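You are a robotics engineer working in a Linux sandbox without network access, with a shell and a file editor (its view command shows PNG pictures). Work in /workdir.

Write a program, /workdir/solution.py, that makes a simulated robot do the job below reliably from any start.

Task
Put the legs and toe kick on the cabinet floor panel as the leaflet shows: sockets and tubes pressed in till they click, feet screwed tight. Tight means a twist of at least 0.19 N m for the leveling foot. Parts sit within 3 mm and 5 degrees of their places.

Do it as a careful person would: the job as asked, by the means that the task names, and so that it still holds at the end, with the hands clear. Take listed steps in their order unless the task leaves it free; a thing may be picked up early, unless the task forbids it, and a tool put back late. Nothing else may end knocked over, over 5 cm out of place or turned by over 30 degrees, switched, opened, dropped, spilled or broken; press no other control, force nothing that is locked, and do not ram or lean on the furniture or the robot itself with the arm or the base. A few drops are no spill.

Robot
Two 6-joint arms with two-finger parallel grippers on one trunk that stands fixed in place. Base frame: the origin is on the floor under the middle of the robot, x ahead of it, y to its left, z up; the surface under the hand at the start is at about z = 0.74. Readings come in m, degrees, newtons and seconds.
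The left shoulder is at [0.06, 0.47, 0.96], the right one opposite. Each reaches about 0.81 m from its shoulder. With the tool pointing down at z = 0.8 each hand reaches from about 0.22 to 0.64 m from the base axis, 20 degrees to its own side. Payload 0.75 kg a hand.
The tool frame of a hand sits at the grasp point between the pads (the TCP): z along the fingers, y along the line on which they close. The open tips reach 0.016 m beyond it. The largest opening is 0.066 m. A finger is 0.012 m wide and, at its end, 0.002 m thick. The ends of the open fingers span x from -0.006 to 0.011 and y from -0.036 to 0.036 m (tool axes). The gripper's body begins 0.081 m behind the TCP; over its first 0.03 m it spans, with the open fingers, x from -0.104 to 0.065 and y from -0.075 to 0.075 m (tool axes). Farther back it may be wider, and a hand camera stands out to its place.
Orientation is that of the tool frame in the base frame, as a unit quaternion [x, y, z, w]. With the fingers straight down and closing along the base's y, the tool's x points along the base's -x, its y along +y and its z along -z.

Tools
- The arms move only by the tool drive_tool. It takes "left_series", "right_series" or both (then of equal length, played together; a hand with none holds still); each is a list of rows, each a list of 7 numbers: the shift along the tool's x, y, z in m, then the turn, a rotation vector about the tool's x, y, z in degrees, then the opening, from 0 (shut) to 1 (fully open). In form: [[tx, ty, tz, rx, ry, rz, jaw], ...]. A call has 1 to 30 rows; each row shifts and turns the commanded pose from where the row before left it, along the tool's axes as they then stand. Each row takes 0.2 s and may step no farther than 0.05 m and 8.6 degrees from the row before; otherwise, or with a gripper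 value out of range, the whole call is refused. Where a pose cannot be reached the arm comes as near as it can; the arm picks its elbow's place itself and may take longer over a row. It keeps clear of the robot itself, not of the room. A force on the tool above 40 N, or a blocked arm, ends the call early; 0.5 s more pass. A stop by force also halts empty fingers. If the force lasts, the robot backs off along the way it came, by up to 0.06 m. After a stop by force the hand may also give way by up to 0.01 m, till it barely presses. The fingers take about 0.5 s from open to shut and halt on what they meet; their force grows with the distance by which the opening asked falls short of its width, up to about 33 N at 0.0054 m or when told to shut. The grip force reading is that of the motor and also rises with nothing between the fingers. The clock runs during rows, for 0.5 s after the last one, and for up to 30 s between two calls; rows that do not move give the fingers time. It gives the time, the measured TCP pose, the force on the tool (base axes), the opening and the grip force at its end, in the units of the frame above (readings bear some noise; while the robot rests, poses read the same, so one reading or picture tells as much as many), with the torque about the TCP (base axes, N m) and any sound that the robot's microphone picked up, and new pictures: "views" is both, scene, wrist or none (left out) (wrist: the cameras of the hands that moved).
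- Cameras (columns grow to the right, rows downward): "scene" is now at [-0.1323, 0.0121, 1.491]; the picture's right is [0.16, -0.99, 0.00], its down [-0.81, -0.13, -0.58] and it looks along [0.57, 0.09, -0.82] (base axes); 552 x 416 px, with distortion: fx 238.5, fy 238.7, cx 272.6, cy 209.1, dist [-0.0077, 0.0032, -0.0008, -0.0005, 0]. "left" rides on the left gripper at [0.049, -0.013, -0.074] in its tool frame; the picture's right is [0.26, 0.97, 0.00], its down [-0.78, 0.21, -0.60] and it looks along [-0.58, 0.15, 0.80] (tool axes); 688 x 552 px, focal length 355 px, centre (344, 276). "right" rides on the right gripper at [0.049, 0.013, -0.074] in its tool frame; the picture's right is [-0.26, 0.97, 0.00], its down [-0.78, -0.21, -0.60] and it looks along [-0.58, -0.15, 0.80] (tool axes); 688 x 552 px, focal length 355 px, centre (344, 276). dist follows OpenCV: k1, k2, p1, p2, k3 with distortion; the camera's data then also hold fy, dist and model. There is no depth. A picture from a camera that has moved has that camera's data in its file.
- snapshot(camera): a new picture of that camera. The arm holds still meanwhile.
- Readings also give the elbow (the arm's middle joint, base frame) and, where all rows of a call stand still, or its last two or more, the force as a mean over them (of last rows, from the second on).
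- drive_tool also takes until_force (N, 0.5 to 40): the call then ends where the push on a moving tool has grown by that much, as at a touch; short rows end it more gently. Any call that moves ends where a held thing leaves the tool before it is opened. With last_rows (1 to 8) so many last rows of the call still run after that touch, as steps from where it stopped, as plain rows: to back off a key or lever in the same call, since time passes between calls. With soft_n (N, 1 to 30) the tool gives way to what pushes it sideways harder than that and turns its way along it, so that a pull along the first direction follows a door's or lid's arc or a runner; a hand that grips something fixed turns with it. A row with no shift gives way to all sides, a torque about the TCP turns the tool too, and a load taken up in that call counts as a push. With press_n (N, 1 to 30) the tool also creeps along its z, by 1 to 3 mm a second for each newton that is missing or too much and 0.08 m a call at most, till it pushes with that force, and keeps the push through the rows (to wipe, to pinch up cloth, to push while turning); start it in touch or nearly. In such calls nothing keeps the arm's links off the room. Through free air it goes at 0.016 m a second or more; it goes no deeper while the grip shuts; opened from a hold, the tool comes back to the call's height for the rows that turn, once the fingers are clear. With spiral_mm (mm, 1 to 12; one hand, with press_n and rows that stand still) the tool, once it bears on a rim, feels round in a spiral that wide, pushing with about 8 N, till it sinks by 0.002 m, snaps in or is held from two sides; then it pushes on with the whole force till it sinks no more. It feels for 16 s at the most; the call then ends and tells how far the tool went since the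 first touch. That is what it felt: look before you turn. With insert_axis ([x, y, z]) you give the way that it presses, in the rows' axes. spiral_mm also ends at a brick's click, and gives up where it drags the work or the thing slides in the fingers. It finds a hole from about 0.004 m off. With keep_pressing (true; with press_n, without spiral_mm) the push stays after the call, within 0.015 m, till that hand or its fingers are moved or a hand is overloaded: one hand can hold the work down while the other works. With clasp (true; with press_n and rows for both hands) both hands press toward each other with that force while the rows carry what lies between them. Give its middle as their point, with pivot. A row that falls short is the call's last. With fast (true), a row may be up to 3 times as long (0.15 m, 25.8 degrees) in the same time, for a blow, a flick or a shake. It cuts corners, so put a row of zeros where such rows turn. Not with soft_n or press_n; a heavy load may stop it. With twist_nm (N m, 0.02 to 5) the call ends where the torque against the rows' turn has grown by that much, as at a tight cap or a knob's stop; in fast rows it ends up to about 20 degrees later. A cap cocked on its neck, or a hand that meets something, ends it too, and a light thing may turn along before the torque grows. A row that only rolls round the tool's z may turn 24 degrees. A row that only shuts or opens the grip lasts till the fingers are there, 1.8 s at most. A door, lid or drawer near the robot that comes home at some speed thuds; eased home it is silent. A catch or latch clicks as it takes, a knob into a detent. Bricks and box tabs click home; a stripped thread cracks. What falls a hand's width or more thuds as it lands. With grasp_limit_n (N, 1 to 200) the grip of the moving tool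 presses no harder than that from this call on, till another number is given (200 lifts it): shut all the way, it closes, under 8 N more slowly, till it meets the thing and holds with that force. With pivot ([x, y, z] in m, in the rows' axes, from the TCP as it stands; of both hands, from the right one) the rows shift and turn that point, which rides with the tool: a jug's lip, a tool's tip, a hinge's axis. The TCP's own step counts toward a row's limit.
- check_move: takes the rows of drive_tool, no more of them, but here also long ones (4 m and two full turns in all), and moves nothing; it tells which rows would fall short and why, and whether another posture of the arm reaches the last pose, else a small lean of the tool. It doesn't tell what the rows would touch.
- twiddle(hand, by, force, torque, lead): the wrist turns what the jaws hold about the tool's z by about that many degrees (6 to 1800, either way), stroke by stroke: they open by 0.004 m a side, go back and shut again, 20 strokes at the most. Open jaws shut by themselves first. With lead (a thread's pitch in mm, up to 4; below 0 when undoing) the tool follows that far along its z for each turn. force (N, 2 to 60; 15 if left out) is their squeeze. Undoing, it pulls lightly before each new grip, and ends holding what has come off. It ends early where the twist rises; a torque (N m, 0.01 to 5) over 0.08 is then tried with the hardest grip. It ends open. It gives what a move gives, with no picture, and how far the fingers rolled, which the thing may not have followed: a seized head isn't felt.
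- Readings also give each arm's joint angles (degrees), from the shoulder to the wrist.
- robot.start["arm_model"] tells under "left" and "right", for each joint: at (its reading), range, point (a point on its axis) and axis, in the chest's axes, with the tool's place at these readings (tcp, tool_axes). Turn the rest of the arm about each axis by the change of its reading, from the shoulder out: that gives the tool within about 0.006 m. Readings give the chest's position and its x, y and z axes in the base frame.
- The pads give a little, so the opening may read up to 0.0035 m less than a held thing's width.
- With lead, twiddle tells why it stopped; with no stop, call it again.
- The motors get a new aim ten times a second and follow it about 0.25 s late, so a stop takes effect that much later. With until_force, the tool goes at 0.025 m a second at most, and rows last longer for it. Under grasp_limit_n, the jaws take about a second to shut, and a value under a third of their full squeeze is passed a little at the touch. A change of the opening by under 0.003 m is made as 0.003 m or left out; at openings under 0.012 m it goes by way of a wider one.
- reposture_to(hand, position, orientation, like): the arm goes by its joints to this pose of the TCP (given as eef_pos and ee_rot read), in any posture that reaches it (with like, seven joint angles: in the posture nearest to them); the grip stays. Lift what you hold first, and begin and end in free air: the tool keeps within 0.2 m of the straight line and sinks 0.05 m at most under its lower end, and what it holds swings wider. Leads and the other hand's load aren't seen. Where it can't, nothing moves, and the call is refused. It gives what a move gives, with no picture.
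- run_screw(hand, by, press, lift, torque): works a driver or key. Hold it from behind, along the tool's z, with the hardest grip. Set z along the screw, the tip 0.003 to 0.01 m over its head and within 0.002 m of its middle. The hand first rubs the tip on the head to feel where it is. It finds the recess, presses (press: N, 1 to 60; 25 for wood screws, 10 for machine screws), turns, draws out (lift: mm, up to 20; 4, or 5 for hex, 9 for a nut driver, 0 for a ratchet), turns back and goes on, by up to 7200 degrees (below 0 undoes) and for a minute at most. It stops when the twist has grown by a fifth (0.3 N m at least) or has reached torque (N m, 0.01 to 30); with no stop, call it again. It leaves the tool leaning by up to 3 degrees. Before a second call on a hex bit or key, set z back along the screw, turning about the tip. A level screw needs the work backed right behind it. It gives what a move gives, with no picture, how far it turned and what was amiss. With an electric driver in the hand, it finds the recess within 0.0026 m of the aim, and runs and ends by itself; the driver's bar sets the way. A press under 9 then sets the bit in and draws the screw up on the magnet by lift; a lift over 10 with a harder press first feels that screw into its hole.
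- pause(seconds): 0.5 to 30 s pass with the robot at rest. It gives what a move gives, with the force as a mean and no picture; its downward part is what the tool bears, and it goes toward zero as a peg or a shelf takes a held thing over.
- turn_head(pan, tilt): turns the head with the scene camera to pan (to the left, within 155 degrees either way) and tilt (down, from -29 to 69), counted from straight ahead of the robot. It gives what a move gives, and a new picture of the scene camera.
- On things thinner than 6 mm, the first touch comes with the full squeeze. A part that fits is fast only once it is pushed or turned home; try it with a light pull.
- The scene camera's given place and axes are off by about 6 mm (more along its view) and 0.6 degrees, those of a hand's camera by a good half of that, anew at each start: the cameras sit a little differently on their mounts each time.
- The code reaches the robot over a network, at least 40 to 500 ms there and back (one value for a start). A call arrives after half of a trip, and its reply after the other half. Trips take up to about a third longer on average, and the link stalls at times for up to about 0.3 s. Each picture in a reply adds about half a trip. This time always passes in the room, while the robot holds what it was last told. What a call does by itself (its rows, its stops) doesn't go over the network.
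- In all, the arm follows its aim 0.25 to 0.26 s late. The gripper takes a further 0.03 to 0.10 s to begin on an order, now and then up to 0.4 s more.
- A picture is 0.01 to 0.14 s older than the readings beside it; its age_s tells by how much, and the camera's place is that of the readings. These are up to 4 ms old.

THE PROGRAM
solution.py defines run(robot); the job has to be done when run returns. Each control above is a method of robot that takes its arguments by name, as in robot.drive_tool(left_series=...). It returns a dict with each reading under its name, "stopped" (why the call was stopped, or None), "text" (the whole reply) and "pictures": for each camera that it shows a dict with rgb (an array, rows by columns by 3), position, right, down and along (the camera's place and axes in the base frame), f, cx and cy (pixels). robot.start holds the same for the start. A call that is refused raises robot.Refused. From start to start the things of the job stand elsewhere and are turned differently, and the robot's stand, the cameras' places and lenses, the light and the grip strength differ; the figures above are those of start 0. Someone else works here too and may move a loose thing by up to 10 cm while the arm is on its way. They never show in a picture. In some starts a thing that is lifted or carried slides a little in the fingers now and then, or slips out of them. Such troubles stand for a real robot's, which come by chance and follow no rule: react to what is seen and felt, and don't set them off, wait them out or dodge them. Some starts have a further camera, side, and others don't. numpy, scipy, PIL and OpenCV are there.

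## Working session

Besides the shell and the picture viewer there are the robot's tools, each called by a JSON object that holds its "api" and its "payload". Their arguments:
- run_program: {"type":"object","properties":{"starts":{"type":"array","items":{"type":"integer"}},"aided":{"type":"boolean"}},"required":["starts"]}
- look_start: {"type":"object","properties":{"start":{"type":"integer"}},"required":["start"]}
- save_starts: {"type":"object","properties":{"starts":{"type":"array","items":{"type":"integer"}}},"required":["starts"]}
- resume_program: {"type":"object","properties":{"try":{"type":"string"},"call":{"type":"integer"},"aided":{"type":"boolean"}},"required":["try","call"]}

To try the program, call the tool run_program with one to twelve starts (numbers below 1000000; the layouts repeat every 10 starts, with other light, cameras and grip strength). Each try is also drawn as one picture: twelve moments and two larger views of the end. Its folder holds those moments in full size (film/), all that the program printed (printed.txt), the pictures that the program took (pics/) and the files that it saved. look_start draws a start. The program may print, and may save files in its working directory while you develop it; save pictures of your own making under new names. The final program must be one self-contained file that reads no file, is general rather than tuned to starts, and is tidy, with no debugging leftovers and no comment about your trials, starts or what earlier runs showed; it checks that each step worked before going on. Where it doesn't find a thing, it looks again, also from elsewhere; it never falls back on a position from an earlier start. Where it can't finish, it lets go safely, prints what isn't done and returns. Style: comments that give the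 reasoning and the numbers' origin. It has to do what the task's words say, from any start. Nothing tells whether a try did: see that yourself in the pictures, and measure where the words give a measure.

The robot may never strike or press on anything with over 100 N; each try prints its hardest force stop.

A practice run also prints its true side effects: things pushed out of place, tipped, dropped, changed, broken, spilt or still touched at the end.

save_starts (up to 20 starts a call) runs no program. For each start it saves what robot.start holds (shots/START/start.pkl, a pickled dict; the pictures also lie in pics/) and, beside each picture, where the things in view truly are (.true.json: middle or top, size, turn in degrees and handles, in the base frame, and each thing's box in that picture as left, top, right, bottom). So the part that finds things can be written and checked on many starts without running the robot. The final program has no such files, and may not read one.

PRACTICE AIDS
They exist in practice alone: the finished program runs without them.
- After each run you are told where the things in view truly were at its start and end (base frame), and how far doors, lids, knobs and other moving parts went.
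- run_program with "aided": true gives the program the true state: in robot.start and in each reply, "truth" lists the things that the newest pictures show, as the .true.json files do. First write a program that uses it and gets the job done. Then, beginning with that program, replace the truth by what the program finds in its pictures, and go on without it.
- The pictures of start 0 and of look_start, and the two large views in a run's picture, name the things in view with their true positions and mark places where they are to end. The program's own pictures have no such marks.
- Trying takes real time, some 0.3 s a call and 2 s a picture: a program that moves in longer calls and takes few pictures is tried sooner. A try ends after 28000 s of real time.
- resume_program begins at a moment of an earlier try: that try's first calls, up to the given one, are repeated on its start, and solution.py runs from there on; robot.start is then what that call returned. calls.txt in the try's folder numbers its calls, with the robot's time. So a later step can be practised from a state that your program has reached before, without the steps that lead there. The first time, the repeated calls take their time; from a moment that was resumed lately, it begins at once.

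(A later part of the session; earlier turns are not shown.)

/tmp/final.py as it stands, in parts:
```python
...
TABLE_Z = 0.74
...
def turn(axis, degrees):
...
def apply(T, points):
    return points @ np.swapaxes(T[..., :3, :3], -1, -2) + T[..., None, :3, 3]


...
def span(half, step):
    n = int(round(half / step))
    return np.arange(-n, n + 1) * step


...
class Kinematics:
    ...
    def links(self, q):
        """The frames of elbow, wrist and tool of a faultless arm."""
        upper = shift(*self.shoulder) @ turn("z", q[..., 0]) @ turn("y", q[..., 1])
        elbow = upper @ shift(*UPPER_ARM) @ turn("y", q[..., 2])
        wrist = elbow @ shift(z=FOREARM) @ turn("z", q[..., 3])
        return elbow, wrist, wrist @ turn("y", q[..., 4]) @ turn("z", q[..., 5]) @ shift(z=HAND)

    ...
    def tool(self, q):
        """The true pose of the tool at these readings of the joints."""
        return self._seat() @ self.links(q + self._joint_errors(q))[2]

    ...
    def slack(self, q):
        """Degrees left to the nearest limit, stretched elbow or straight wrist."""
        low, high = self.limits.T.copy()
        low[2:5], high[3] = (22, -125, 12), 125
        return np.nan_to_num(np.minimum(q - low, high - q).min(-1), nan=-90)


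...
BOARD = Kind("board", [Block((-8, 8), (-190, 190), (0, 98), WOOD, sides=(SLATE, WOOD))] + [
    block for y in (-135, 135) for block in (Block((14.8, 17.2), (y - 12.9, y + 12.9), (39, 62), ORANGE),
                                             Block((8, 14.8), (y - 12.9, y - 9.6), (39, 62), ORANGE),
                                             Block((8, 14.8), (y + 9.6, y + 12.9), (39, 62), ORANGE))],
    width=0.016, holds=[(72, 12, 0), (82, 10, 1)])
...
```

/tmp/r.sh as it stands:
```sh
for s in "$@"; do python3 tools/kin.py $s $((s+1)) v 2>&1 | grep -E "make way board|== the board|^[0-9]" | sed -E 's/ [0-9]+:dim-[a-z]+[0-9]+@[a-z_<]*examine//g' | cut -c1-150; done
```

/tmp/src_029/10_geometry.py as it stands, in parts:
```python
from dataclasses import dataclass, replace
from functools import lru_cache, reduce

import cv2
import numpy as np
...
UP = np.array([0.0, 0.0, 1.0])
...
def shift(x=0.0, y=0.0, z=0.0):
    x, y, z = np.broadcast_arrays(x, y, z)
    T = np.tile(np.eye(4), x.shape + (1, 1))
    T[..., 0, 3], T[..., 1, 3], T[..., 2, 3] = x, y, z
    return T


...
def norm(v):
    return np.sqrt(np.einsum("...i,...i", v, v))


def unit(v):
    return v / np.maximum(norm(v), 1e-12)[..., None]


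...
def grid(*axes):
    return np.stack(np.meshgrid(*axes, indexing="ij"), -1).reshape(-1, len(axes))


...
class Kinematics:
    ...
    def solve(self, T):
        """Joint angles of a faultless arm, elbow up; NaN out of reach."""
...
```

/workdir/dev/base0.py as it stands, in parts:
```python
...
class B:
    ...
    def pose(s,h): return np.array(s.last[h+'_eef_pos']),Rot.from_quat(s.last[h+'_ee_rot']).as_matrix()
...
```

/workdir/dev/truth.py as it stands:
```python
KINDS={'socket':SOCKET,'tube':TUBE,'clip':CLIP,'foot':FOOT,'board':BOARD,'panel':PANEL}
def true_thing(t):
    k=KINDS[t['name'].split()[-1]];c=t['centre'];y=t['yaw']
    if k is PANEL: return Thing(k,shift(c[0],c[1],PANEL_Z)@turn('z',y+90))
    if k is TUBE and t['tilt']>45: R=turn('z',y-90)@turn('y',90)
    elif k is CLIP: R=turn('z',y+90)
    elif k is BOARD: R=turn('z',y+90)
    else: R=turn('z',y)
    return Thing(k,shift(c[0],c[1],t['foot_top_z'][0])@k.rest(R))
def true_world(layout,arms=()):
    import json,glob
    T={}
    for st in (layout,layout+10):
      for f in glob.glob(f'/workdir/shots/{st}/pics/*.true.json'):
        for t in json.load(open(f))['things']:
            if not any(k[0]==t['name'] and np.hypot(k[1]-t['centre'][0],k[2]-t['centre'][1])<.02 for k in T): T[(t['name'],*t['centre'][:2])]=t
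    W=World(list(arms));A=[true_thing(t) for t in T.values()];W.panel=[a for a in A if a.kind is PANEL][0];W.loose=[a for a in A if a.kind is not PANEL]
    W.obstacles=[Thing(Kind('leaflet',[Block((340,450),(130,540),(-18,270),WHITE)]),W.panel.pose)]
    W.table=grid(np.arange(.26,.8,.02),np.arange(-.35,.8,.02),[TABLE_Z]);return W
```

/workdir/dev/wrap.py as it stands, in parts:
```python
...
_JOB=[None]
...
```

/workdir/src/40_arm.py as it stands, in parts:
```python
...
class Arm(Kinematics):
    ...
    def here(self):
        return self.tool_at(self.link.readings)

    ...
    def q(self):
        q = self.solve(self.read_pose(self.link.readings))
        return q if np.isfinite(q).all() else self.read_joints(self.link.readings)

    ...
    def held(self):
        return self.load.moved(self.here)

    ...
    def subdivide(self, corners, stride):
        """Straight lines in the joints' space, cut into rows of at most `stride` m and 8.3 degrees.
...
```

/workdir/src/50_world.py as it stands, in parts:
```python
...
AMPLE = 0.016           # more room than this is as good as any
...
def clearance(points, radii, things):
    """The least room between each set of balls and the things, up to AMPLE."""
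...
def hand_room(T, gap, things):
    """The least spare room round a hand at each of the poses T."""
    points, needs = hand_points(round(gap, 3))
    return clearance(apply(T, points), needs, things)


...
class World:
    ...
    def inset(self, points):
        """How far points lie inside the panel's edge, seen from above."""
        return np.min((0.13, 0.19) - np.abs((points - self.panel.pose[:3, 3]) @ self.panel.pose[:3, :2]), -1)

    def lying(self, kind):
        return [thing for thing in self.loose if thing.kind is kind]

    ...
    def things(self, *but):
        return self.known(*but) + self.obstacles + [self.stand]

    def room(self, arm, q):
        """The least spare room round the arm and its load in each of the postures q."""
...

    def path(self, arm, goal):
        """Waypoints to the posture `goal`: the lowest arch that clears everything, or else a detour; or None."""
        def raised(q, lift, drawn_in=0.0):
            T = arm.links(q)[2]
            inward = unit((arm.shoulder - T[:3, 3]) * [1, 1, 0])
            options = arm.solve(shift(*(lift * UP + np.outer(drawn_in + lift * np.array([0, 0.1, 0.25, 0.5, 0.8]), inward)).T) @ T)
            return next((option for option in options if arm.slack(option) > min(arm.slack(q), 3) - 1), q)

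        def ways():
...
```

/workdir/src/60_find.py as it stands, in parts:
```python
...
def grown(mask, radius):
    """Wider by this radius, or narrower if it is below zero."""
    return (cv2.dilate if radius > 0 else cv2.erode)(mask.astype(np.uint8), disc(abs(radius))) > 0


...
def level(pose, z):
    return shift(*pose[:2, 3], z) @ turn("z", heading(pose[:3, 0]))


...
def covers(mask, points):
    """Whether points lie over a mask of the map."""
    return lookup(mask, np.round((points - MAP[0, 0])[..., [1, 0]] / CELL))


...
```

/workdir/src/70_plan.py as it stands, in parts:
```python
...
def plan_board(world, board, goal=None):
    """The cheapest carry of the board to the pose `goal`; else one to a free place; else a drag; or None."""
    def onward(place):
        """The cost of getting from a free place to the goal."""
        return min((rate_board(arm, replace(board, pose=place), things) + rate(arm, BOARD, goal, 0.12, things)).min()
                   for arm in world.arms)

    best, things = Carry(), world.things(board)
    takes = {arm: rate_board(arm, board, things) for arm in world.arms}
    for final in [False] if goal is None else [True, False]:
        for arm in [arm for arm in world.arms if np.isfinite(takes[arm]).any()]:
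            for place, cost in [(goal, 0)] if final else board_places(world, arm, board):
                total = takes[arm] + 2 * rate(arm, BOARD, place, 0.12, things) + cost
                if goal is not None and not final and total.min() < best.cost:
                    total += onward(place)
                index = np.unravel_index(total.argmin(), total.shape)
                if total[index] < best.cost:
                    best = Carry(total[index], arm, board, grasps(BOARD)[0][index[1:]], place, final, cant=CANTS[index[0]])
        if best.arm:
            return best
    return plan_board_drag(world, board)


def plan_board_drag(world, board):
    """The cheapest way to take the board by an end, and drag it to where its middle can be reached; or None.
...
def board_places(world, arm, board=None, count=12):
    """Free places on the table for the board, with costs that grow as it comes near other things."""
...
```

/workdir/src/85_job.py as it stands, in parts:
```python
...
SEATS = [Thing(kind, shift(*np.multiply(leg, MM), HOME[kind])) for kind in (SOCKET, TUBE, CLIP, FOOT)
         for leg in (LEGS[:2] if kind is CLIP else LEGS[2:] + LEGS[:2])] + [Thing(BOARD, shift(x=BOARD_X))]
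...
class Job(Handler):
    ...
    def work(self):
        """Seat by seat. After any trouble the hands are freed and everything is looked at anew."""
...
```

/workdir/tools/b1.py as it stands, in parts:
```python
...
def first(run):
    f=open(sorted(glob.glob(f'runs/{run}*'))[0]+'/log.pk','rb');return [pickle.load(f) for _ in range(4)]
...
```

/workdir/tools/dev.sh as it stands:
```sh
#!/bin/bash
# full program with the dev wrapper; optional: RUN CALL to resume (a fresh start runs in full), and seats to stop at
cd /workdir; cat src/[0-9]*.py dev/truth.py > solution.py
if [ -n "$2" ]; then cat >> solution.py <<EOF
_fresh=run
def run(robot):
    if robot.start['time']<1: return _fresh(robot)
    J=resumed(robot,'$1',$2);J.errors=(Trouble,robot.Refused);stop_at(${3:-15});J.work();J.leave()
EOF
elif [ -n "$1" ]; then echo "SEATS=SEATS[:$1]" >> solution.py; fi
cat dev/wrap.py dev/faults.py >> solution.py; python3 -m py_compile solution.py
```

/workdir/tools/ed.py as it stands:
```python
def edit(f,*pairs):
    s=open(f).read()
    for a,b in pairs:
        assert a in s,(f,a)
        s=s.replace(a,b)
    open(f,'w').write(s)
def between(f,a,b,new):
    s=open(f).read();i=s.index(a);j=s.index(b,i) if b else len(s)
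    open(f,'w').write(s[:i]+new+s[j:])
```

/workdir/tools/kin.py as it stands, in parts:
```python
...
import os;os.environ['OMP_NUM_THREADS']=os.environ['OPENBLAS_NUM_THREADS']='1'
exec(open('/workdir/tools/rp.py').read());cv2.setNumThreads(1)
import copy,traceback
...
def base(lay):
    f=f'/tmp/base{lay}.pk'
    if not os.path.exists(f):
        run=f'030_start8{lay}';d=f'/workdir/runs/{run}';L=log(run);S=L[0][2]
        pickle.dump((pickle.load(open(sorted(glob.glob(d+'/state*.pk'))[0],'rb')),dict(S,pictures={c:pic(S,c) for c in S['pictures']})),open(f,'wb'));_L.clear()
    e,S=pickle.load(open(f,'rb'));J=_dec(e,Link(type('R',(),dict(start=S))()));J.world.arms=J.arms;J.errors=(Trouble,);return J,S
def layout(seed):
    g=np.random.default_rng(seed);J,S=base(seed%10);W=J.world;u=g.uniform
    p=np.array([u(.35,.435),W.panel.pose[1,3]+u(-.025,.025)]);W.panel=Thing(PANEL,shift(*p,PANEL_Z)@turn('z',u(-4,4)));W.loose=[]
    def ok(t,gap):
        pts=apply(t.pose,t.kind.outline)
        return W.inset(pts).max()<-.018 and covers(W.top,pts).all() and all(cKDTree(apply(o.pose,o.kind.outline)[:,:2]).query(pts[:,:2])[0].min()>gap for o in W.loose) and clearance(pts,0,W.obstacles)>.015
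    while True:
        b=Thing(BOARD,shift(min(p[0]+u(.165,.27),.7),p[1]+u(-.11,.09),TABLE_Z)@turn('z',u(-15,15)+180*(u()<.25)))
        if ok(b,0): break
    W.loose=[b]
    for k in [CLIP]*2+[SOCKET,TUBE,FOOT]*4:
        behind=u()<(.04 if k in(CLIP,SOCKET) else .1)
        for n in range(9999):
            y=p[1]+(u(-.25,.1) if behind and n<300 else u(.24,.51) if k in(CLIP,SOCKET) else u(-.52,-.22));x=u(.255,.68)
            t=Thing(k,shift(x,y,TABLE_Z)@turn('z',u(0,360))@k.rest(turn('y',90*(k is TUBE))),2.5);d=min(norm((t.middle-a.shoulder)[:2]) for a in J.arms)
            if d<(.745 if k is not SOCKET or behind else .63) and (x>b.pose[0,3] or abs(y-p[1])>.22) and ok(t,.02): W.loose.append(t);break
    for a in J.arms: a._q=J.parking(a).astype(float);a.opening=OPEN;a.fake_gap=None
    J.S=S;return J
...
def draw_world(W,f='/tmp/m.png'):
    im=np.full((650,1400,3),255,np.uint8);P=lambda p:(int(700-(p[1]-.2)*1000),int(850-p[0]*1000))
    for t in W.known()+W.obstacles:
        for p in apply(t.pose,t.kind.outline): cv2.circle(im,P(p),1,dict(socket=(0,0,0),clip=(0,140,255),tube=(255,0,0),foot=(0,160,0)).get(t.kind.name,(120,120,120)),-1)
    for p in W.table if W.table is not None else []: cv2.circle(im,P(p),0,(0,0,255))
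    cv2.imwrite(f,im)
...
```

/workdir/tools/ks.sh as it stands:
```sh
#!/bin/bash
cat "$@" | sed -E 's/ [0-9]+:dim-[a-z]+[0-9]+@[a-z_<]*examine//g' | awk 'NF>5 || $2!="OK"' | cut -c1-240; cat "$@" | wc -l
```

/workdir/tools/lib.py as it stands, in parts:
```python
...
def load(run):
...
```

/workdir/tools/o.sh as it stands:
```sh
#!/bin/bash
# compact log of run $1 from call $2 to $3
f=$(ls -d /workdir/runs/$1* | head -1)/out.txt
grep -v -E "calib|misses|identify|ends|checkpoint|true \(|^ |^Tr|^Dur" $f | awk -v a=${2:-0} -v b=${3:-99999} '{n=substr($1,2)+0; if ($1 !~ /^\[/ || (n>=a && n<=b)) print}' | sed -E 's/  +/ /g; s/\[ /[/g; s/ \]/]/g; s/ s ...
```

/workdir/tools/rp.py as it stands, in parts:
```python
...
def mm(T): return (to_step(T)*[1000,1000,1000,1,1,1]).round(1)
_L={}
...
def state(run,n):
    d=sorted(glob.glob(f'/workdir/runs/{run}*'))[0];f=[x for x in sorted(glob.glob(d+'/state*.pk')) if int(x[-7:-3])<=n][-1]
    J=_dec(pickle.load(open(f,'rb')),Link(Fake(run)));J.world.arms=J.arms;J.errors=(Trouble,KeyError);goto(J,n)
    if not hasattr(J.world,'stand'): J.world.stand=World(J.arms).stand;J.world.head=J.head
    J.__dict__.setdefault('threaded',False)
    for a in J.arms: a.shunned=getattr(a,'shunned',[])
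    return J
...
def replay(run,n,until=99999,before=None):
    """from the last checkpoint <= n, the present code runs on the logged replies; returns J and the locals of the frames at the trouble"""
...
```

{"api": "run_program", "payload": {"starts": [91,93,94,96,97], "aided": true}}

```text
start 91: the program ran to its end; ended at 183 s after 77 calls; force stops 0; side effects: none; picture: runs/031_start91/film.png
truly, at the start (base frame, m): cabinet floor panel middle [0.425, 0.2, 0.749], turned -90.0 degrees; toe kick clip middle [0.309, 0.465, 0.757], turned -108.0 degrees; toe kick clip middle [0.41, 0.454, 0.757], turned -57.0 degrees; toe kick board middle [0.642, 0.173, 0.789], turned -100.0 degrees; leg socket middle [0.445, 0.597, 0.759], turned 78.0 degrees; leg tube middle [0.324, -0.242, 0.755], turned -22.0 degrees; leveling foot middle [0.537, -0.167, 0.757], turned -157.0 degrees; leg socket middle [0.296, 0.552, 0.759], turned -86.0 degrees; leg tube middle [0.335, -0.078, 0.755], turned 76.0 degrees; leveling foot middle [0.407, -0.239, 0.757], turned 152.0 degrees; leg socket middle [0.56, 0.485, 0.759], turned 61.0 degrees; leg tube middle [0.425, -0.141, 0.755], turned -96.0 degrees; leveling foot middle [0.533, -0.077, 0.757], turned 31.0 degrees; leg socket middle [0.325, 0.688, 0.759], turned 153.0 degrees; leg tube middle [0.57, -0.279, 0.755], turned -113.0 degrees; leveling foot middle [0.639, -0.138, 0.757], turned -89.0 degrees
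truly, at the end (base frame, m): cabinet floor panel middle [0.425, 0.2, 0.749], turned -90.0 degrees; toe kick clip middle [0.309, 0.465, 0.757], turned -108.0 degrees; toe kick clip middle [0.41, 0.454, 0.757], turned -57.0 degrees; toe kick board middle [0.624, 0.381, 0.789], turned -101.0 degrees; leg socket middle [0.445, 0.597, 0.759], turned 78.0 degrees; leg tube middle [0.324, -0.242, 0.755], turned -22.0 degrees; leveling foot middle [0.537, -0.167, 0.757], turned -157.0 degrees; leg socket middle [0.296, 0.552, 0.759], turned -86.0 degrees; leg tube middle [0.335, -0.078, 0.755], turned 76.0 degrees; leveling foot middle [0.407, -0.239, 0.757], turned 152.0 degrees; leg socket middle [0.56, 0.485, 0.759], turned 61.0 degrees; leg tube middle [0.425, -0.141, 0.755], turned -96.0 degrees; leveling foot middle [0.533, -0.077, 0.757], turned 31.0 degrees; leg socket middle [0.325, 0.688, 0.759], turned 153.0 degrees; leg tube middle [0.57, -0.279, 0.755], turned -113.0 degrees; leveling foot middle [0.639, -0.138, 0.757], turned -89.0 degrees

start 93: the program ran to its end; ended at 158 s after 69 calls; force stops 0; side effects: none; picture: runs/031_start93/film.png
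truly, at the start (base frame, m): cabinet floor panel middle [0.406, 0.228, 0.749], turned -91.0 degrees; toe kick clip middle [0.587, 0.629, 0.757], turned -155.0 degrees; toe kick clip middle [0.587, 0.463, 0.757], turned -3.0 degrees; toe kick board middle [0.636, 0.148, 0.789], turned -98.0 degrees; leg socket middle [0.333, 0.523, 0.759], turned -90.0 degrees; leg tube middle [0.387, -0.009, 0.755], turned 85.0 degrees; leveling foot middle [0.534, -0.025, 0.757], turned 161.0 degrees; leg socket middle [0.293, 0.652, 0.759], turned -78.0 degrees; leg tube middle [0.312, -0.285, 0.755], turned 59.0 degrees; leveling foot middle [0.352, -0.11, 0.757], turned -99.0 degrees; leg socket middle [0.429, 0.504, 0.759], turned -153.0 degrees; leg tube middle [0.466, -0.126, 0.755], turned -178.0 degrees; leveling foot middle [0.623, -0.119, 0.757], turned -153.0 degrees; leg socket middle [0.42, 0.593, 0.759], turned -107.0 degrees; leg tube middle [0.445, -0.251, 0.755], turned 69.0 degrees; leveling foot middle [0.614, -0.238, 0.757], turned 110.0 degrees
truly, at the end (base frame, m): cabinet floor panel middle [0.406, 0.228, 0.749], turned -91.0 degrees; toe kick clip middle [0.587, 0.629, 0.757], turned -155.0 degrees; toe kick clip middle [0.587, 0.463, 0.757], turned -3.0 degrees; toe kick board middle [0.594, 0.237, 0.789], turned -98.0 degrees; leg socket middle [0.333, 0.523, 0.759], turned -90.0 degrees; leg tube middle [0.387, -0.009, 0.755], turned 85.0 degrees; leveling foot middle [0.534, -0.025, 0.757], turned 161.0 degrees; leg socket middle [0.293, 0.652, 0.759], turned -78.0 degrees; leg tube middle [0.312, -0.285, 0.755], turned 59.0 degrees; leveling foot middle [0.352, -0.11, 0.757], turned -99.0 degrees; leg socket middle [0.429, 0.504, 0.759],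 turned -153.0 degrees; leg tube middle [0.466, -0.126, 0.755], turned -178.0 degrees; leveling foot middle [0.623, -0.119, 0.757], turned -153.0 degrees; leg socket middle [0.42, 0.593, 0.759], turned -107.0 degrees; leg tube middle [0.445, -0.251, 0.755], turned 69.0 degrees; leveling foot middle [0.614, -0.238, 0.757], turned 110.0 degrees

start 94: the program ran to its end; ended at 245 s after 92 calls; force stops 0; side effects: none; picture: runs/031_start94/film.png
truly, at the start (base frame, m): cabinet floor panel middle [0.419, 0.224, 0.749], turned -91.0 degrees; toe kick clip middle [0.584, 0.487, 0.757], turned 70.0 degrees; toe kick clip middle [0.476, 0.654, 0.757], turned -71.0 degrees; toe kick board middle [0.659, 0.174, 0.789], turned 88.0 degrees; leg socket middle [0.294, 0.499, 0.759], turned 173.0 degrees; leg tube middle [0.317, -0.077, 0.755], turned 1.0 degrees; leveling foot middle [0.438, -0.028, 0.757], turned 90.0 degrees; leg socket middle [0.385, 0.468, 0.759], turned 170.0 degrees; leg tube middle [0.567, -0.157, 0.755], turned 52.0 degrees; leveling foot middle [0.375, -0.191, 0.757], turned -173.0 degrees; leg socket middle [0.492, 0.5, 0.759], turned 173.0 degrees; leg tube middle [0.398, -0.106, 0.755], turned 71.0 degrees; leveling foot middle [0.574, -0.244, 0.757], turned -3.0 degrees; leg socket middle [0.367, 0.686, 0.759], turned 164.0 degrees; leg tube middle [0.391, -0.293, 0.755], turned -84.0 degrees; leveling foot middle [0.673, -0.181, 0.757], turned 78.0 degrees
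truly, at the end (base frame, m): cabinet floor panel middle [0.419, 0.224, 0.749], turned -91.0 degrees; toe kick clip middle [0.584, 0.487, 0.757], turned 70.0 degrees; toe kick clip middle [0.476, 0.654, 0.757], turned -71.0 degrees; toe kick board middle [0.631, 0.286, 0.789], turned 89.0 degrees; leg socket middle [0.294, 0.499, 0.759], turned 173.0 degrees; leg tube middle [0.317, -0.077, 0.755], turned 1.0 degrees; leveling foot middle [0.438, -0.028, 0.757], turned 90.0 degrees; leg socket middle [0.385, 0.468, 0.759], turned 170.0 degrees; leg tube middle [0.567, -0.157, 0.755], turned 52.0 degrees; leveling foot middle [0.375, -0.191, 0.757], turned -173.0 degrees; leg socket middle [0.492, 0.5, 0.759], turned 173.0 degrees; leg tube middle [0.398, -0.106, 0.755], turned 71.0 degrees; leveling foot middle [0.574, -0.244, 0.757], turned -3.0 degrees; leg socket middle [0.367, 0.686, 0.759], turned 164.0 degrees; leg tube middle [0.391, -0.293, 0.755], turned -84.0 degrees; leveling foot middle [0.673, -0.181, 0.757], turned 78.0 degrees

start 96: the program ran to its end; ended at 180 s after 63 calls; force stops 0; side effects: none; picture: runs/031_start96/film.png
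truly, at the start (base frame, m): cabinet floor panel middle [0.421, 0.151, 0.749], turned -90.0 degrees; toe kick clip middle [0.557, 0.438, 0.757], turned -74.0 degrees; toe kick clip middle [0.505, 0.579, 0.757], turned 149.0 degrees; toe kick board middle [0.651, 0.098, 0.789], turned 105.0 degrees; leg socket middle [0.333, 0.639, 0.759], turned -50.0 degrees; leg tube middle [0.53, -0.3, 0.755], turned -68.0 degrees; leveling foot middle [0.519, -0.093, 0.757], turned 87.0 degrees; leg socket middle [0.314, 0.436, 0.759], turned -130.0 degrees; leg tube middle [0.38, -0.198, 0.755], turned 87.0 degrees; leveling foot middle [0.405, -0.103, 0.757], turned 130.0 degrees; leg socket middle [0.443, 0.417, 0.759], turned -61.0 degrees; leg tube middle [0.333, -0.282, 0.755], turned 124.0 degrees; leveling foot middle [0.579, -0.177, 0.757], turned 161.0 degrees; leg socket middle [0.413, 0.535, 0.759], turned -50.0 degrees; leg tube middle [0.409, -0.282, 0.755], turned -41.0 degrees; leveling foot middle [0.48, -0.218, 0.757], turned -121.0 degrees
truly, at the end (base frame, m): cabinet floor panel middle [0.421, 0.151, 0.749], turned -90.0 degrees; toe kick clip middle [0.557, 0.438, 0.757], turned -74.0 degrees; toe kick clip middle [0.505, 0.579, 0.757], turned 149.0 degrees; toe kick board middle [0.619, 0.12, 0.789], turned 105.0 degrees; leg socket middle [0.333, 0.639, 0.759], turned -50.0 degrees; leg tube middle [0.53, -0.3, 0.755], turned -68.0 degrees; leveling foot middle [0.519, -0.093, 0.757], turned 87.0 degrees; leg socket middle [0.314, 0.436, 0.759], turned -130.0 degrees; leg tube middle [0.38, -0.198, 0.755], turned 87.0 degrees; leveling foot middle [0.405, -0.103, 0.757], turned 130.0 degrees; leg socket middle [0.443, 0.417, 0.759], turned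 -61.0 degrees; leg tube middle [0.333, -0.282, 0.755], turned 124.0 degrees; leveling foot middle [0.579, -0.177, 0.757], turned 161.0 degrees; leg socket middle [0.413, 0.535, 0.759], turned -50.0 degrees; leg tube middle [0.409, -0.282, 0.755], turned -41.0 degrees; leveling foot middle [0.48, -0.218, 0.757], turned -121.0 degrees

start 97: the program ran to its end; ended at 146 s after 59 calls; force stops 0; side effects: none; picture: runs/031_start97/film.png
truly, at the start (base frame, m): cabinet floor panel middle [0.425, 0.2, 0.749], turned -90.0 degrees; toe kick clip middle [0.61, 0.52, 0.757], turned 58.0 degrees; toe kick clip middle [0.516, 0.547, 0.757], turned 170.0 degrees; toe kick board middle [0.691, 0.175, 0.789], turned -88.0 degrees; leg socket middle [0.329, 0.517, 0.759], turned -111.0 degrees; leg tube middle [0.389, -0.041, 0.755], turned 137.0 degrees; leveling foot middle [0.5, -0.036, 0.757], turned 89.0 degrees; leg socket middle [0.419, 0.536, 0.759], turned 160.0 degrees; leg tube middle [0.521, -0.127, 0.755], turned 158.0 degrees; leveling foot middle [0.366, -0.238, 0.757], turned -143.0 degrees; leg socket middle [0.658, 0.601, 0.759], turned 92.0 degrees; leg tube middle [0.62, 0.054, 0.755], turned -120.0 degrees; leveling foot middle [0.493, -0.291, 0.757], turned -84.0 degrees; leg socket middle [0.455, 0.656, 0.759], turned 33.0 degrees; leg tube middle [0.334, -0.148, 0.755], turned 131.0 degrees; leveling foot middle [0.669, -0.175, 0.757], turned 119.0 degrees
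truly, at the end (base frame, m): cabinet floor panel middle [0.425, 0.2, 0.749], turned -90.0 degrees; toe kick clip middle [0.61, 0.52, 0.757], turned 58.0 degrees; toe kick clip middle [0.516, 0.547, 0.757], turned 170.0 degrees; toe kick board middle [0.691, 0.175, 0.789], turned -88.0 degrees; leg socket middle [0.329, 0.517, 0.759], turned -111.0 degrees; leg tube middle [0.389, -0.041, 0.755], turned 137.0 degrees; leveling foot middle [0.5, -0.036, 0.757], turned 89.0 degrees; leg socket middle [0.419, 0.536, 0.759], turned 160.0 degrees; leg tube middle [0.521, -0.127, 0.755], turned 158.0 degrees; leveling foot middle [0.366, -0.238, 0.757], turned -143.0 degrees; leg socket middle [0.658, 0.601, 0.759], turned 92.0 degrees; leg tube middle [0.62, 0.054, 0.755], turned -120.0 degrees; leveling foot middle [0.493, -0.291, 0.757], turned -84.0 degrees; leg socket middle [0.455, 0.656, 0.759], turned 33.0 degrees; leg tube middle [0.334, -0.148, 0.755], turned 131.0 degrees; leveling foot middle [0.669, -0.175, 0.757], turned 119.0 degrees
```

```bash
cd /workdir && for s in 91 93 94 96 97; do echo $s; tools/o.sh 031_start$s 50 | grep -E "TRUE|drag|TROUBLE|take board|gripped" | sed 's/np.float64//g; s/array//g' | cut -c1-150; done
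```

```text
91
[53 134s] TRUE before [([0.642, 0.173, 0.789], -100.0, 0)] [(([0.643, 0.178, 0.789]), (-100.0))]
[53 134s] == drag left 8.3 -20 [-60. 180. 0. 0. 0. 0.] [-0. 161.4 75.4 -122. -122. -10.7]
[56 139s] take board 1.00 n 237 [-0.1 0.6 0.1 0. 0.4 -0.]
[59 144s] gripped 0.0158 [-8.7 2.7 -0.4]
[60 150s] dragged [2.5 -6.2 2. -0.1 -0.4 -0.5] [-7.6 -2.9 1.8] 0.0156
[64 160s] TRUE after [([0.618, 0.355, 0.789], -101.0, 0)] [(([0.617, 0.366, 0.789]), (-100.0))]
[65 160s] == drag left 6.3 -15 [0. 30. 0. 0. 0. 0.] [-0. 160.8 74.7 -116.4 -116.4 -20.5]
[68 166s] take board 1.00 n 207 [-0.6 0.2 0.5 -0. 0.3 0.]
[71 171s] gripped 0.0157 [-1.3 0.3 0.4]
[72 173s] dragged [2.3 -4.3 0.8 0.1 -0. -0.3] [-10.4 -1.5 0.5] 0.0157
[76 183s] TRUE after [([0.624, 0.381, 0.789], -101.0, 0)] [(([0.624, 0.39 , 0.79]), (-101.0))]
93
[57 137s] TRUE before [([0.636, 0.148, 0.789], -98.0, 0)] [(([0.634, 0.136, 0.789]), (-99.0))]
[57 137s] == drag left 6.8 -20 [-60. 90. 0. 0. 0. -0.] [0. 168. 76. -127.3 127.3 0.]
[60 142s] take board 0.82 n 100 [0.7 1.1 0.9 0.1 0.1 -0.1]
[63 147s] gripped 0.0158 [-7.1 2.4 1.2]
[64 151s] dragged [2.9 -8.4 4. -0.2 -0.7 -0.3] [-2.5 -2.1 2.8] 0.0158
[68 158s] TRUE after [([0.594, 0.237, 0.789], -98.0, 0)] [(([0.589, 0.236, 0.79]), (-99.0))]
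[69 158s] no drag
94
[66 189s] TRUE before [([0.659, 0.174, 0.789], 88.0, 0)] [(([0.659, 0.169, 0.789]), (88.0))]
[66 189s] == drag left 6.6 20 [30. -60. 0. 0. 0. -0.] [0. -162. 76. -127.3 127.3 0.]
[69 194s] take board 0.70 n 272 [-0.3 0.5 0.3 0. 0.6 0.1]
[73 203s] gripped 0.0156 [8.5 -1.1 0.4]
[74 206s] dragged [-0.9 2.4 0.7 0.3 -0.1 0.1] [-11.8 1. -0.2] 0.0156
[78 217s] TRUE after [([0.632, 0.23, 0.789], 89.0, 0)] [(([0.63 , 0.231, 0.789]), (88.0))]
[79 217s] == drag left 3.5 15 [0. -60. 0. 0. 0. -0.] [0. -162. 76. -127.3 127.3 0.]
[82 223s] take board 0.62 n 249 [-0.5 0.4 0.3 0. 0.4 -0.1]
[86 231s] gripped 0.0156 [7.6 -1. 0.7]
[87 234s] dragged [1.5 4.6 0.7 0.2 0.1 -0.3] [-11.1 -0.8 -0.1] 0.0156
[91 243s] TRUE after [([0.631, 0.286, 0.789], 89.0, 0)] [(([0.633, 0.286, 0.79]), (89.0))]
96
[52 157s] take board 0.80 n 317 [2.1 -0.7 1.2 -0.2 0.2 -0.1]
[56 163s] gripped 0.0159 [-5.4 2.7 1.5]
[57 165s] dragged [-3.6 0.6 2.4 0.3 0.5 0.4] [-6.6 2.3 0.] 0.0155
[62 180s] TRUE after [([0.619, 0.12, 0.789], 105.0, 0)] [(([0.617, 0.13 , 0.79]), (-255.0))]
[63 180s] no drag
97
[59 146s] TRUE before [([0.691, 0.175, 0.789], -88.0, 0)] [(([0.696, 0.18 , 0.789]), (-88.0))]
[59 146s] no drag
```

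```bash
cd /workdir && python3 - <<'EOF'
import sys;sys.path.insert(0,'tools')
from ed import *
edit('tools/kin.py',("p=np.array([u(.35,.435),W.panel.pose[1,3]+u(-.025,.025)])","w=seed>=300;p=np.array([u(.35-.015*w,.435+.015*w),W.panel.pose[1,3]+u(-.025,.025)*(1+w)])"),
("turn('z',u(-4,4))","turn('z',u(-4,4)*(1+.5*w))"),("u(-15,15)+180","u(-15,15)*(1+.3*w)+180"))
EOF
(python3 tools/kin.py 300 400 > /tmp/k1.txt 2>&1 &) ; python3 tools/kin.py 400 500 > /tmp/k2.txt 2>&1; while pgrep -f tools/kin.py\ 300 >/dev/null; do sleep 5; done; tools/ks.sh /tmp/k1.txt /tmp/k2.txt > /tmp/k.txt
```

```text
Still running in the background as job /tmp/bash_jobs.1000/b44a1148096c (pid 5180).
```

```bash
cat /tmp/k.txt
```

```text
310 FAIL13 n 25 23s 13:the left arm has no free way
317 FAIL14 n 20 32s 14:no hand can bring the board
336 OK n 22 19s stroke8
353 FAIL14 n 19 40s 14:no hand can bring the board
356 OK n 22 29s 3:no hand can bring the socket at the front left
417 FAIL14 n 19 14s 14:no hand can bring the board
440 FAIL14 n 22 20s 14:the left arm has no free way 14:no board is to be found
452 FAIL14 n 20 20s 14:no hand can bring the board
455 OK n 24 33s 3:no hand can bring the socket at the front left
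200
```

```bash
cd /workdir && run(){ python3 tools/kin.py $1 $(($1+1)) v 2>&1 | grep -E "make way|drag|== the board|File.*line" | grep -v "in work\|in advance" | awk '!s[$0]++' | sed 's#File "/workdir/src/##' | cut -c1-100 | sed "s/^/$1/" | head -8; cp /tmp/m.png /tmp/m$1.png; }; for s in 310 317 353 417 440 452; do run $s; done; python3 -c "
import cv2,numpy as np
I=[cv2.putText(cv2.resize(cv2.erode(cv2.imread(f'/tmp/m{s}.png'),np.ones((2,2))),None,fx=.5,fy=.5,interpolation=cv2.INTER_AREA),str(s),(10,300),0,1,(0,0,0),2) for s in(310,317,353,417,440,452)]
cv2.imwrite('/tmp/m.png',np.vstack([np.hstack(I[i:i+2]) for i in range(0,6,2)]))"
```

```text
310  80_hand.py", line 64, in take
310  80_hand.py", line 27, in seize
310  75_rig.py", line 51, in travel
317  85_job.py", line 462, in plan
317   == the board right 17.0 False 35 tilts 30.0 30.0
317   == the board right 0.5 False 0 tilts 0.0 0.0
353  85_job.py", line 462, in plan
353   == the board right 14.1 False -35 tilts 30.0 30.0
353   == the board right 0.2 False 0 tilts 0.0 0.0
417  85_job.py", line 462, in plan
440  85_job.py", line 414, in hang
440  80_hand.py", line 122, in bring
440  75_rig.py", line 51, in travel
440  80_hand.py", line 136, in set_down
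440  85_job.py", line 456, in plan
440   == the board left 7.8 True 30 tilts 10.0 10.0
452  85_job.py", line 462, in plan
```

View /tmp/m.png

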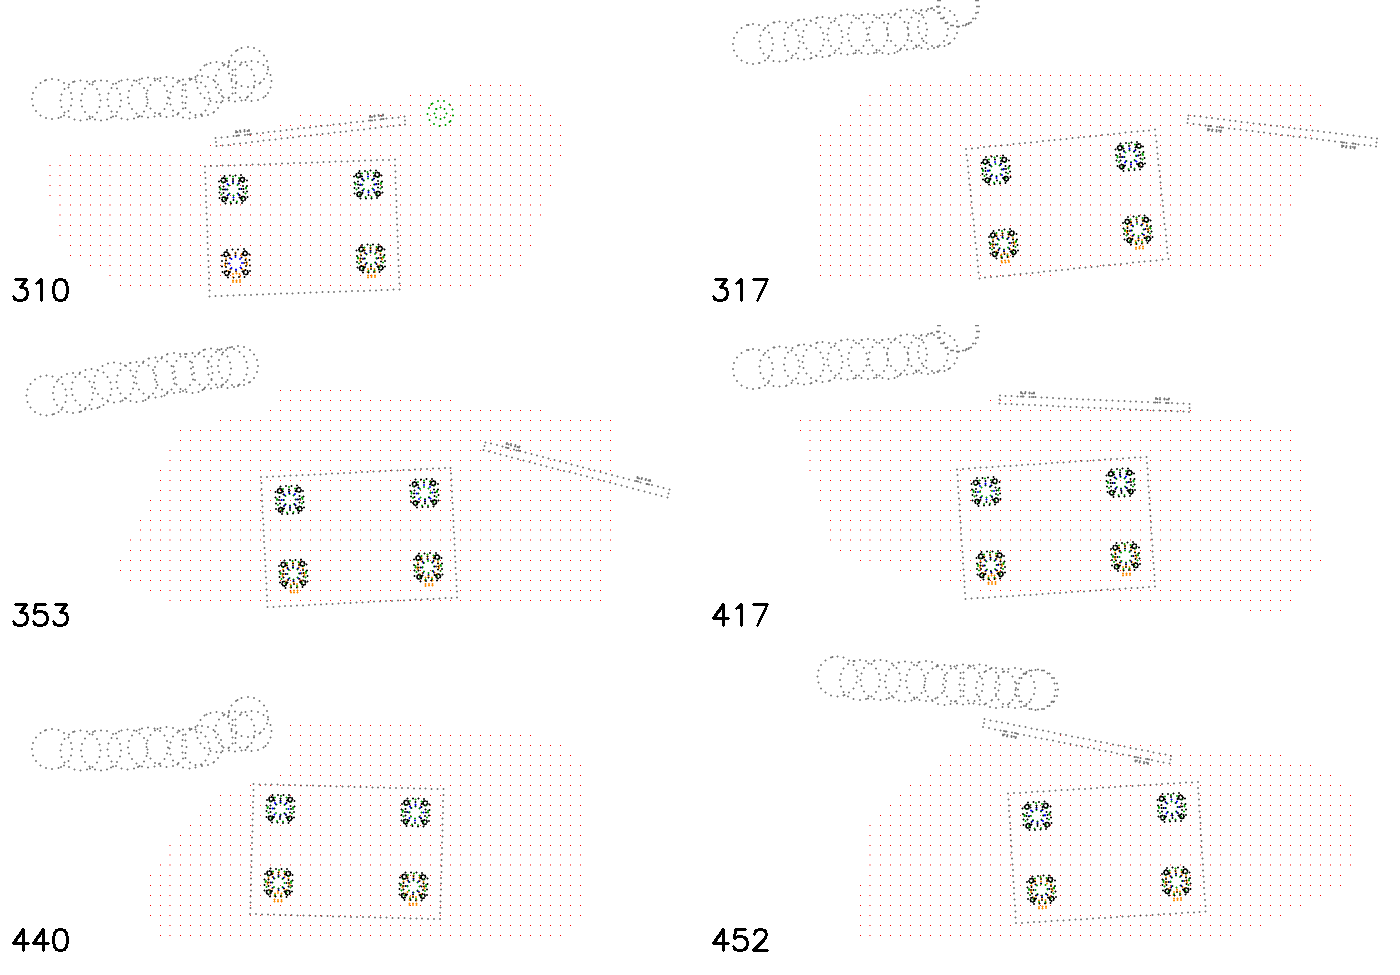

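```bash
cd /workdir && cat > /tmp/a.py <<'EOF'
import sys;seeds=list(map(int,sys.argv[1:]));sys.argv=['x'];__name__='x';exec(open('tools/kin.py').read())
_tr=Job.travel
def tr(s,arm,q,alone=True):
    try: _tr(s,arm,q,alone)
    except Trouble:
        W=s.world;print(' from',arm.q.round(),arm.here[:3,3],'to',q.round(),arm.tool(q)[:3,3],'slack',arm.slack(arm.q).round(),arm.slack(q).round(),'room',W.room(arm,np.array([arm.q,q])))
        draw_world(W,f'/tmp/m{seed}.png');pickle.dump((seed,arm.side,arm.q,q),open(f'/tmp/p{seed}.pk','wb'))
        for t in W.things():
            e,w,_=arm.links(q);r=[hand_room(arm.tool(q)[None],arm.opening,[t])[0],clearance(np.linspace(e[:3,3],w[:3,3],7)[None],.045,[t])[0]]
            if arm.load: r.append(clearance(apply(arm.held.pose,arm.load.kind.outline),0,[t]))
            min(r)<.015 and print('   ',t.kind.name,np.round(r,4))
        if arm.load: print('   load',apply(arm.held.pose,np.array([[0,-.19,0],[0,.19,0]])))
        raise Stop
Job.travel=tr
for seed in seeds:
    JJ=J=layout(seed);J.world.table=None;J.n=0
    try: J.work()
    except Stop: pass
EOF
python3 /tmp/a.py 310 440 | sed 's/np.float64//g'
```

```text
 from [-47.  13. 100.  -2.  65. -48.] [0.3365 0.1588 0.919 ] to [ -48.   53.   77.   97.   27. -120.] [0.5709 0.034  0.8021] slack 53.0 15.0 room [0.016  0.0029]
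    tube [0.0064 0.016 ]
    foot [0.0029 0.016 ]
 from [ -25.   64.   30.   -3.   52. -106.] [0.7006 0.1586 0.841 ] to [-47.   8. 101.   5.  76.  41.] [0.3287 0.2064 0.9474] slack 6.0 50.0 room [0.016 0.016]
   load [[ 0.7609  0.3389  0.7757]
 [ 0.7143 -0.0383  0.7757]]
```

```bash
cd /workdir && cp src/50_world.py /tmp/50_world_old.py && python3 - <<'EOF'
import sys;sys.path.insert(0,'tools')
from ed import *
f='src/50_world.py'
between(f,"    def path(self, arm, goal):",None,'''    def margin(self, arm, corners):
        """The least room along straight lines through these postures. Near its ends a way may be as tight as they are."""
        path = np.array([corners[0], *arm.subdivide(np.array(corners), 0.012)])
        way = np.cumsum([0, *norm(np.diff(arm.links(path)[2][:, :3, 3], axis=0))])
        room, slack = self.room(arm, path), arm.slack(path)
        room = np.where(slack > min(slack[0], slack[-1], 3) - 2, room, -1)
        return room[room < np.minimum(room[0] + 0.15 * way, room[-1] + 0.15 * (way[-1] - way)) - 0.002].min(initial=AMPLE)

    def path(self, arm, goal):
        """Waypoints to the posture `goal`: the lowest arch that clears everything, or else a detour; or None."""
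        def raised(q, lift, drawn_in=0.0):
            T = arm.links(q)[2]
            inward = unit((arm.shoulder - T[:3, 3]) * [1, 1, 0])
            options = arm.solve(shift(*(lift * UP + np.outer(drawn_in + lift * np.array([0, 0.1, 0.25, 0.5, 0.8]), inward)).T) @ T)
            return next((option for option in options if arm.slack(option) > min(arm.slack(q), 3) - 1), q)

        def exits(q):
            """Postures in the open, scattered above q, to which the straight way is free."""
            x, y, z, roll = np.random.default_rng(0).uniform([-0.25, -0.2, 0.02, -60], [0.05, 0.2, 0.3, 60], (100, 4)).T
            options = arm.solve(shift(x, y, z) @ arm.links(q)[2] @ turn("z", roll))
            return [option for option in options[arm.slack(options) > 3]
                    if self.room(arm, option[None])[0] > 0.015 and self.margin(arm, [q, option]) > max(widest, 0.004)]

        def ways():
            for drawn_in in (0, 0.04):
                for lifts in sorted(grid(*[[0, 0.03, 0.06, 0.1, 0.15, 0.22]] * 2), key=lambda pair: pair.sum() + pair.max()):
                    yield [raised(q, lift, drawn_in) for q, lift in zip((arm.q, goal), lifts) if lift]
            # A long load may have to be drawn in, or turned before or after the swing.
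            for lift, drawn_in, swing, roll in grid([0.12, 0.2], [0, 0.07, 0.14], [0.5, 0, 1], [0.5, 0, 1]):
                between = arm.q + np.array([swing] * 5 + [roll]) * (goal - arm.q)
                yield [raised(arm.q, lift), raised(between, lift, drawn_in), raised(goal, lift)]
            if widest < 0.008:
                yield from sorted(product(exits(arm.q), exits(goal)), key=lambda pair: norm(pair[1] - pair[0]))[:150]

        widest, best = 0.002, None
        for corners in ways():
            margin = self.margin(arm, [arm.q, *corners, goal])
            # The arm cuts corners by about a centimetre, unless it halts at them.
            if margin > 0.015:
                return [*corners, goal]
            if margin > widest:
                widest, best = margin, [q for q in corners for _ in range(3)] + [goal]
        return best
''')
edit('src/10_geometry.py',("from functools import lru_cache, reduce\n","from functools import lru_cache, reduce\nfrom itertools import product\n"))
EOF
bash /tmp/r.sh 310 440 & tools/o.sh 028_start60 | grep -n -B3 TROUBLE | head -8; wait
```

```text
91-[178 344s] gripped 0.0157 [-1.3 0.2 6.2]
92-[181 345s] head 0.94 n 212 [-0.5 -0.2 0. 0. -0. -0.1]
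93-[181 345s] held board 0.98 n 65 [0.3 -0.8 0.9 -1. 0.1 -0.]
94:[181 345s] TROUBLE the left arm has no free way
95:[185 356s] TROUBLE the left arm has no free way
--
116-[256 473s] DONE the tube at the rear right
117-[256 473s] == the tube at the rear left left 8.6 True 0.0 tilts 30.0 60.0
   == the board left 0.2 True 0 tilts 0.0 0.0
310 OK n 18 15s
   == the board left 7.8 True 30 tilts 10.0 10.0
440 OK n 22 13s
```

```bash
cd /workdir && cat > /tmp/a.py <<'EOF'
exec(open('tools/rp.py').read())
_p=World.path
def p(s,arm,goal):
    t=time.process_time();w=_p(s,arm,goal);print('path',None if w is None else (len(w),round(s.margin(arm,[arm.q,*w]),4)),'%.1fs'%(time.process_time()-t));return w
World.path=p
try: replay('028_start60',175,182)
except BaseException as e: print(repr(e))
EOF
python3 /tmp/a.py 2>&1 | tail -6 | cut -c1-200
```

```text
path (1, np.float64(0.016)) 0.0s
path (3, np.float64(0.016)) 1.5s
ended at 182 Stop('end') ['advance', 'make_way', 'relocate', 'set_down', 'bring', 'inspect', 'look', 'call', 'f']
```

```bash
cd /workdir && cat >> dev/faults.py <<'EOF'
# the right arm has to hang the board
_rate=rate
def rate(arm,kind,*a,**k):
    return _rate(arm,kind,*a,**k)+(np.inf if _START in RIGHT and kind is BOARD and arm.side=='left' and _JOB[0].done==14 else 0)
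RIGHT=(102,106,101,103)
EOF
cat > /tmp/a.py <<'EOF'
exec(open('tools/rp.py').read())
_rate=rate
def rate(arm,kind,*a,**k): return _rate(arm,kind,*a,**k)+(np.inf if kind is BOARD and arm.side=='left' else 0)
for lay in (1,2,3,4,6,7):
    J=state(f'030_start8{lay}',110);W=J.world;b=W.lying(BOARD)[0];W.loose=[b];W.fitted=[replace(s) for s in SEATS[:14]];o=[];_L.clear()
    for k in range(3):
        c=plan_board(W,b,W.panel.pose@SEATS[14].pose)
        if not c: break
        o.append((round(c.cost,1),c.dragged,c.final,c.cant));b.pose=c.place
        if c.final: break
    print(lay,o)
EOF
python3 /tmp/a.py | sed 's/np.float64//g; s/np.int64//g'
```

```text
1 [((14.6), True, False, (-30)), ((0.2), True, False, (0)), ((0.3), True, False, (0))]
2 []
3 [((9.8), True, False, (-25)), ((0.3), True, False, (0)), ((1.3), True, False, (0))]
4 []
6 []
7 []
```

```bash
cd /workdir && python3 - <<'EOF'
import sys;sys.path.insert(0,'tools')
from ed import *
edit('src/70_plan.py',("else board_places(world, arm, board):","else board_places(world, arm, board, 12 if goal is None else 80):"),
("    return plan_board_drag(world, board)\n","    return None if any(np.isfinite(take).any() for take in takes.values()) else plan_board_drag(world, board)\n"),
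("else one to a free place; else a drag; or None.","else one to a free place; or None.\n\n    If no hand can lift it, it is dragged first."))
edit('dev/faults.py',("arm.side=='left' and _JOB[0].done==14 else 0)","arm.side=='left' and a[0][2,3]>.755 else 0)"),("RIGHT=(102,106,101,103)","RIGHT=(102,105,106)"))
EOF
cat > /tmp/a.py <<'EOF'
exec(open('tools/rp.py').read())
_rate=rate
def rate(arm,kind,*a,**k): return _rate(arm,kind,*a,**k)+(np.inf if kind is BOARD and arm.side=='left' and a[0][2,3]>.755 else 0)
for lay in (2,5,6,8):
    t=time.time();J=state(f'030_start8{lay}',110);W=J.world;b=W.lying(BOARD)[0];W.loose=[b];W.fitted=[replace(s) for s in SEATS[:14]];o=[];_L.clear()
    for k in range(3):
        c=plan_board(W,b,W.panel.pose@SEATS[14].pose)
        if not c: break
        o.append((round(c.cost,1),c.arm.side,c.dragged,c.final,c.cant,mm(c.place)[[0,1,5]]));b.pose=c.place
        if c.final: break
    print(lay,o,round(time.time()-t))
EOF
python3 /tmp/a.py | sed 's/np.float64//g; s/np.int64//g' & bash /tmp/r.sh 317 353; wait
```

```text
2 [] 11
5 [] 10
6 [] 8
8 [] 12
   == the board right 17.0 False 35 tilts 30.0 30.0
317 FAIL14 n 20 87s 14:no hand can bring the board
   == the board right 14.1 False -35 tilts 30.0 30.0
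353 FAIL14 n 19 90s 14:no hand can bring the board
```

```bash
cd /workdir && python3 - <<'EOF'
import sys;sys.path.insert(0,'tools')
from ed import *
edit('src/70_plan.py',("else board_places(world, arm, board, 12 if goal is None else 80):","else board_places(world, arm, board):"))
EOF
cat > dev/relay.py <<'EOF'
_bp=board_places
def board_places(world,arm,board=None,count=12):
    if not(_START in RIGHT and len(world.fitted)==14): return _bp(world,arm,board,count)
    P_=[shift(x,y,TABLE_Z)@turn('z',a) for x in(.36,.42,.48) for y in np.arange(-.3,-.05,.03) for a in(15,30,45,60,75,195,210,225,240,255)]
    return [(p,0) for p in P_ if world.inset(apply(p,grid([0],span(.19,.02),[0]))).max()<-.03 and covers(grown(world.top,-.02),apply(p,grid([0],[-.19,.19],[0]))).all()]
EOF
sed -i 's#^for lay in (2,5,6,8):#_START=1;RIGHT=[1];exec(open("dev/relay.py").read())\nfor lay in (2,5,6,8):#' /tmp/a.py; python3 /tmp/a.py | sed 's/np.float64//g; s/np.int64//g'
```

```text
2 [] 0
5 [] 0
6 [] 0
8 [] 0
```

```bash
cd /workdir && python3 - <<'EOF'
s=open('dev/faults.py').read();s=s[:s.index('# the right arm has to hang')];open('dev/faults.py','w').write(s)
EOF
cat > dev/relay.py <<'EOF'
# the right arm has to hang the board: the left one first puts it as far right as it can
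RIGHT=(102,105,108);_NOLEFT=[0];_rate=rate;_bp=board_places;_pb=plan_board
def rate(arm,kind,*a,**k): return _rate(arm,kind,*a,**k)+(np.inf if _NOLEFT[0] and kind is BOARD and arm.side=='left' else 0)
def plan_board(world,board,goal=None):
    global board_places
    if _START in RIGHT and goal is not None and not _NOLEFT[0]:
        flip=180*(board.pose[0,0]<0)
        board_places=lambda *a:[(level(world.panel.pose@shift(.175+x),TABLE_Z)@shift(y=y-world.panel.pose[1,3])@turn('z',flip),200*y+30) for x in(0,.01) for y in span(.12,.02)]
        c=_pb(world,board);board_places=_bp;_NOLEFT[0]=1;return c
    c=_pb(world,board,goal)
    if c is None and _NOLEFT[0]: _NOLEFT[0]=0;globals()['RIGHT']=();return _pb(world,board,goal)
    return c
EOF
cat > /tmp/a.py <<'EOF'
exec(open('tools/rp.py').read())
_START=102;exec(open('dev/relay.py').read())
for lay in (2,5,6,8):
    _NOLEFT[0]=0;RIGHT=[102]
    t=time.time();J=state(f'030_start8{lay}',700);W=J.world;b=W.lying(BOARD)[0];W.loose=[b];W.fitted=[replace(s) for s in SEATS[:14]];o=[];_L.clear()
    for k in range(4):
        c=plan_board(W,b,W.panel.pose@SEATS[14].pose)
        if not c: break
        o.append((round(c.cost,1),c.arm.side,c.dragged,c.final,c.cant,mm(c.place)[[0,1,5]].round().tolist()));b.pose=c.place
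        if c.final: break
    print(lay,o,round(time.time()-t))
EOF
python3 /tmp/a.py | sed 's/np.float64//g; s/np.int64//g'
```

```text
2 [] 0
5 [] 0
6 [] 0
8 [((44.9), 'left', False, False, (0), [523.0, 32.0, -2.0]), ((8.5), 'right', False, True, (-10), [241.0, 162.0, -2.0])] 0
```

```bash
cd /workdir && sed -i 's/^RIGHT=(102,105,108)/RIGHT=(108,118,128)/' dev/relay.py && sed -i 's#cat dev/wrap.py dev/faults.py#cat dev/wrap.py dev/faults.py dev/relay.py#' tools/dev.sh && python3 tools/build.py /tmp/final.py && bash /tmp/r.sh 6 196 && tools/dev.sh
```

```text
unused var edges eye
2485 lines; longest 136 ; over 130: 4
   == make way board left 4.5 -10 True [598.6 112.4 740.    0.    0.   14.4]
   == make way board left 7.5 -10 False [ 420.  624.  740.   -0.   -0. -150.]
   == the board left 0.3 True 0 tilts 0.0 0.0
6 OK n 22 19s
   == the board right 6.3 False 15 tilts 30.0 30.0
   == the board right 10.3 False 10 tilts 20.0 20.0
   == the board right 6.8 True 5 tilts 30.0 30.0
196 OK n 22 16s
```

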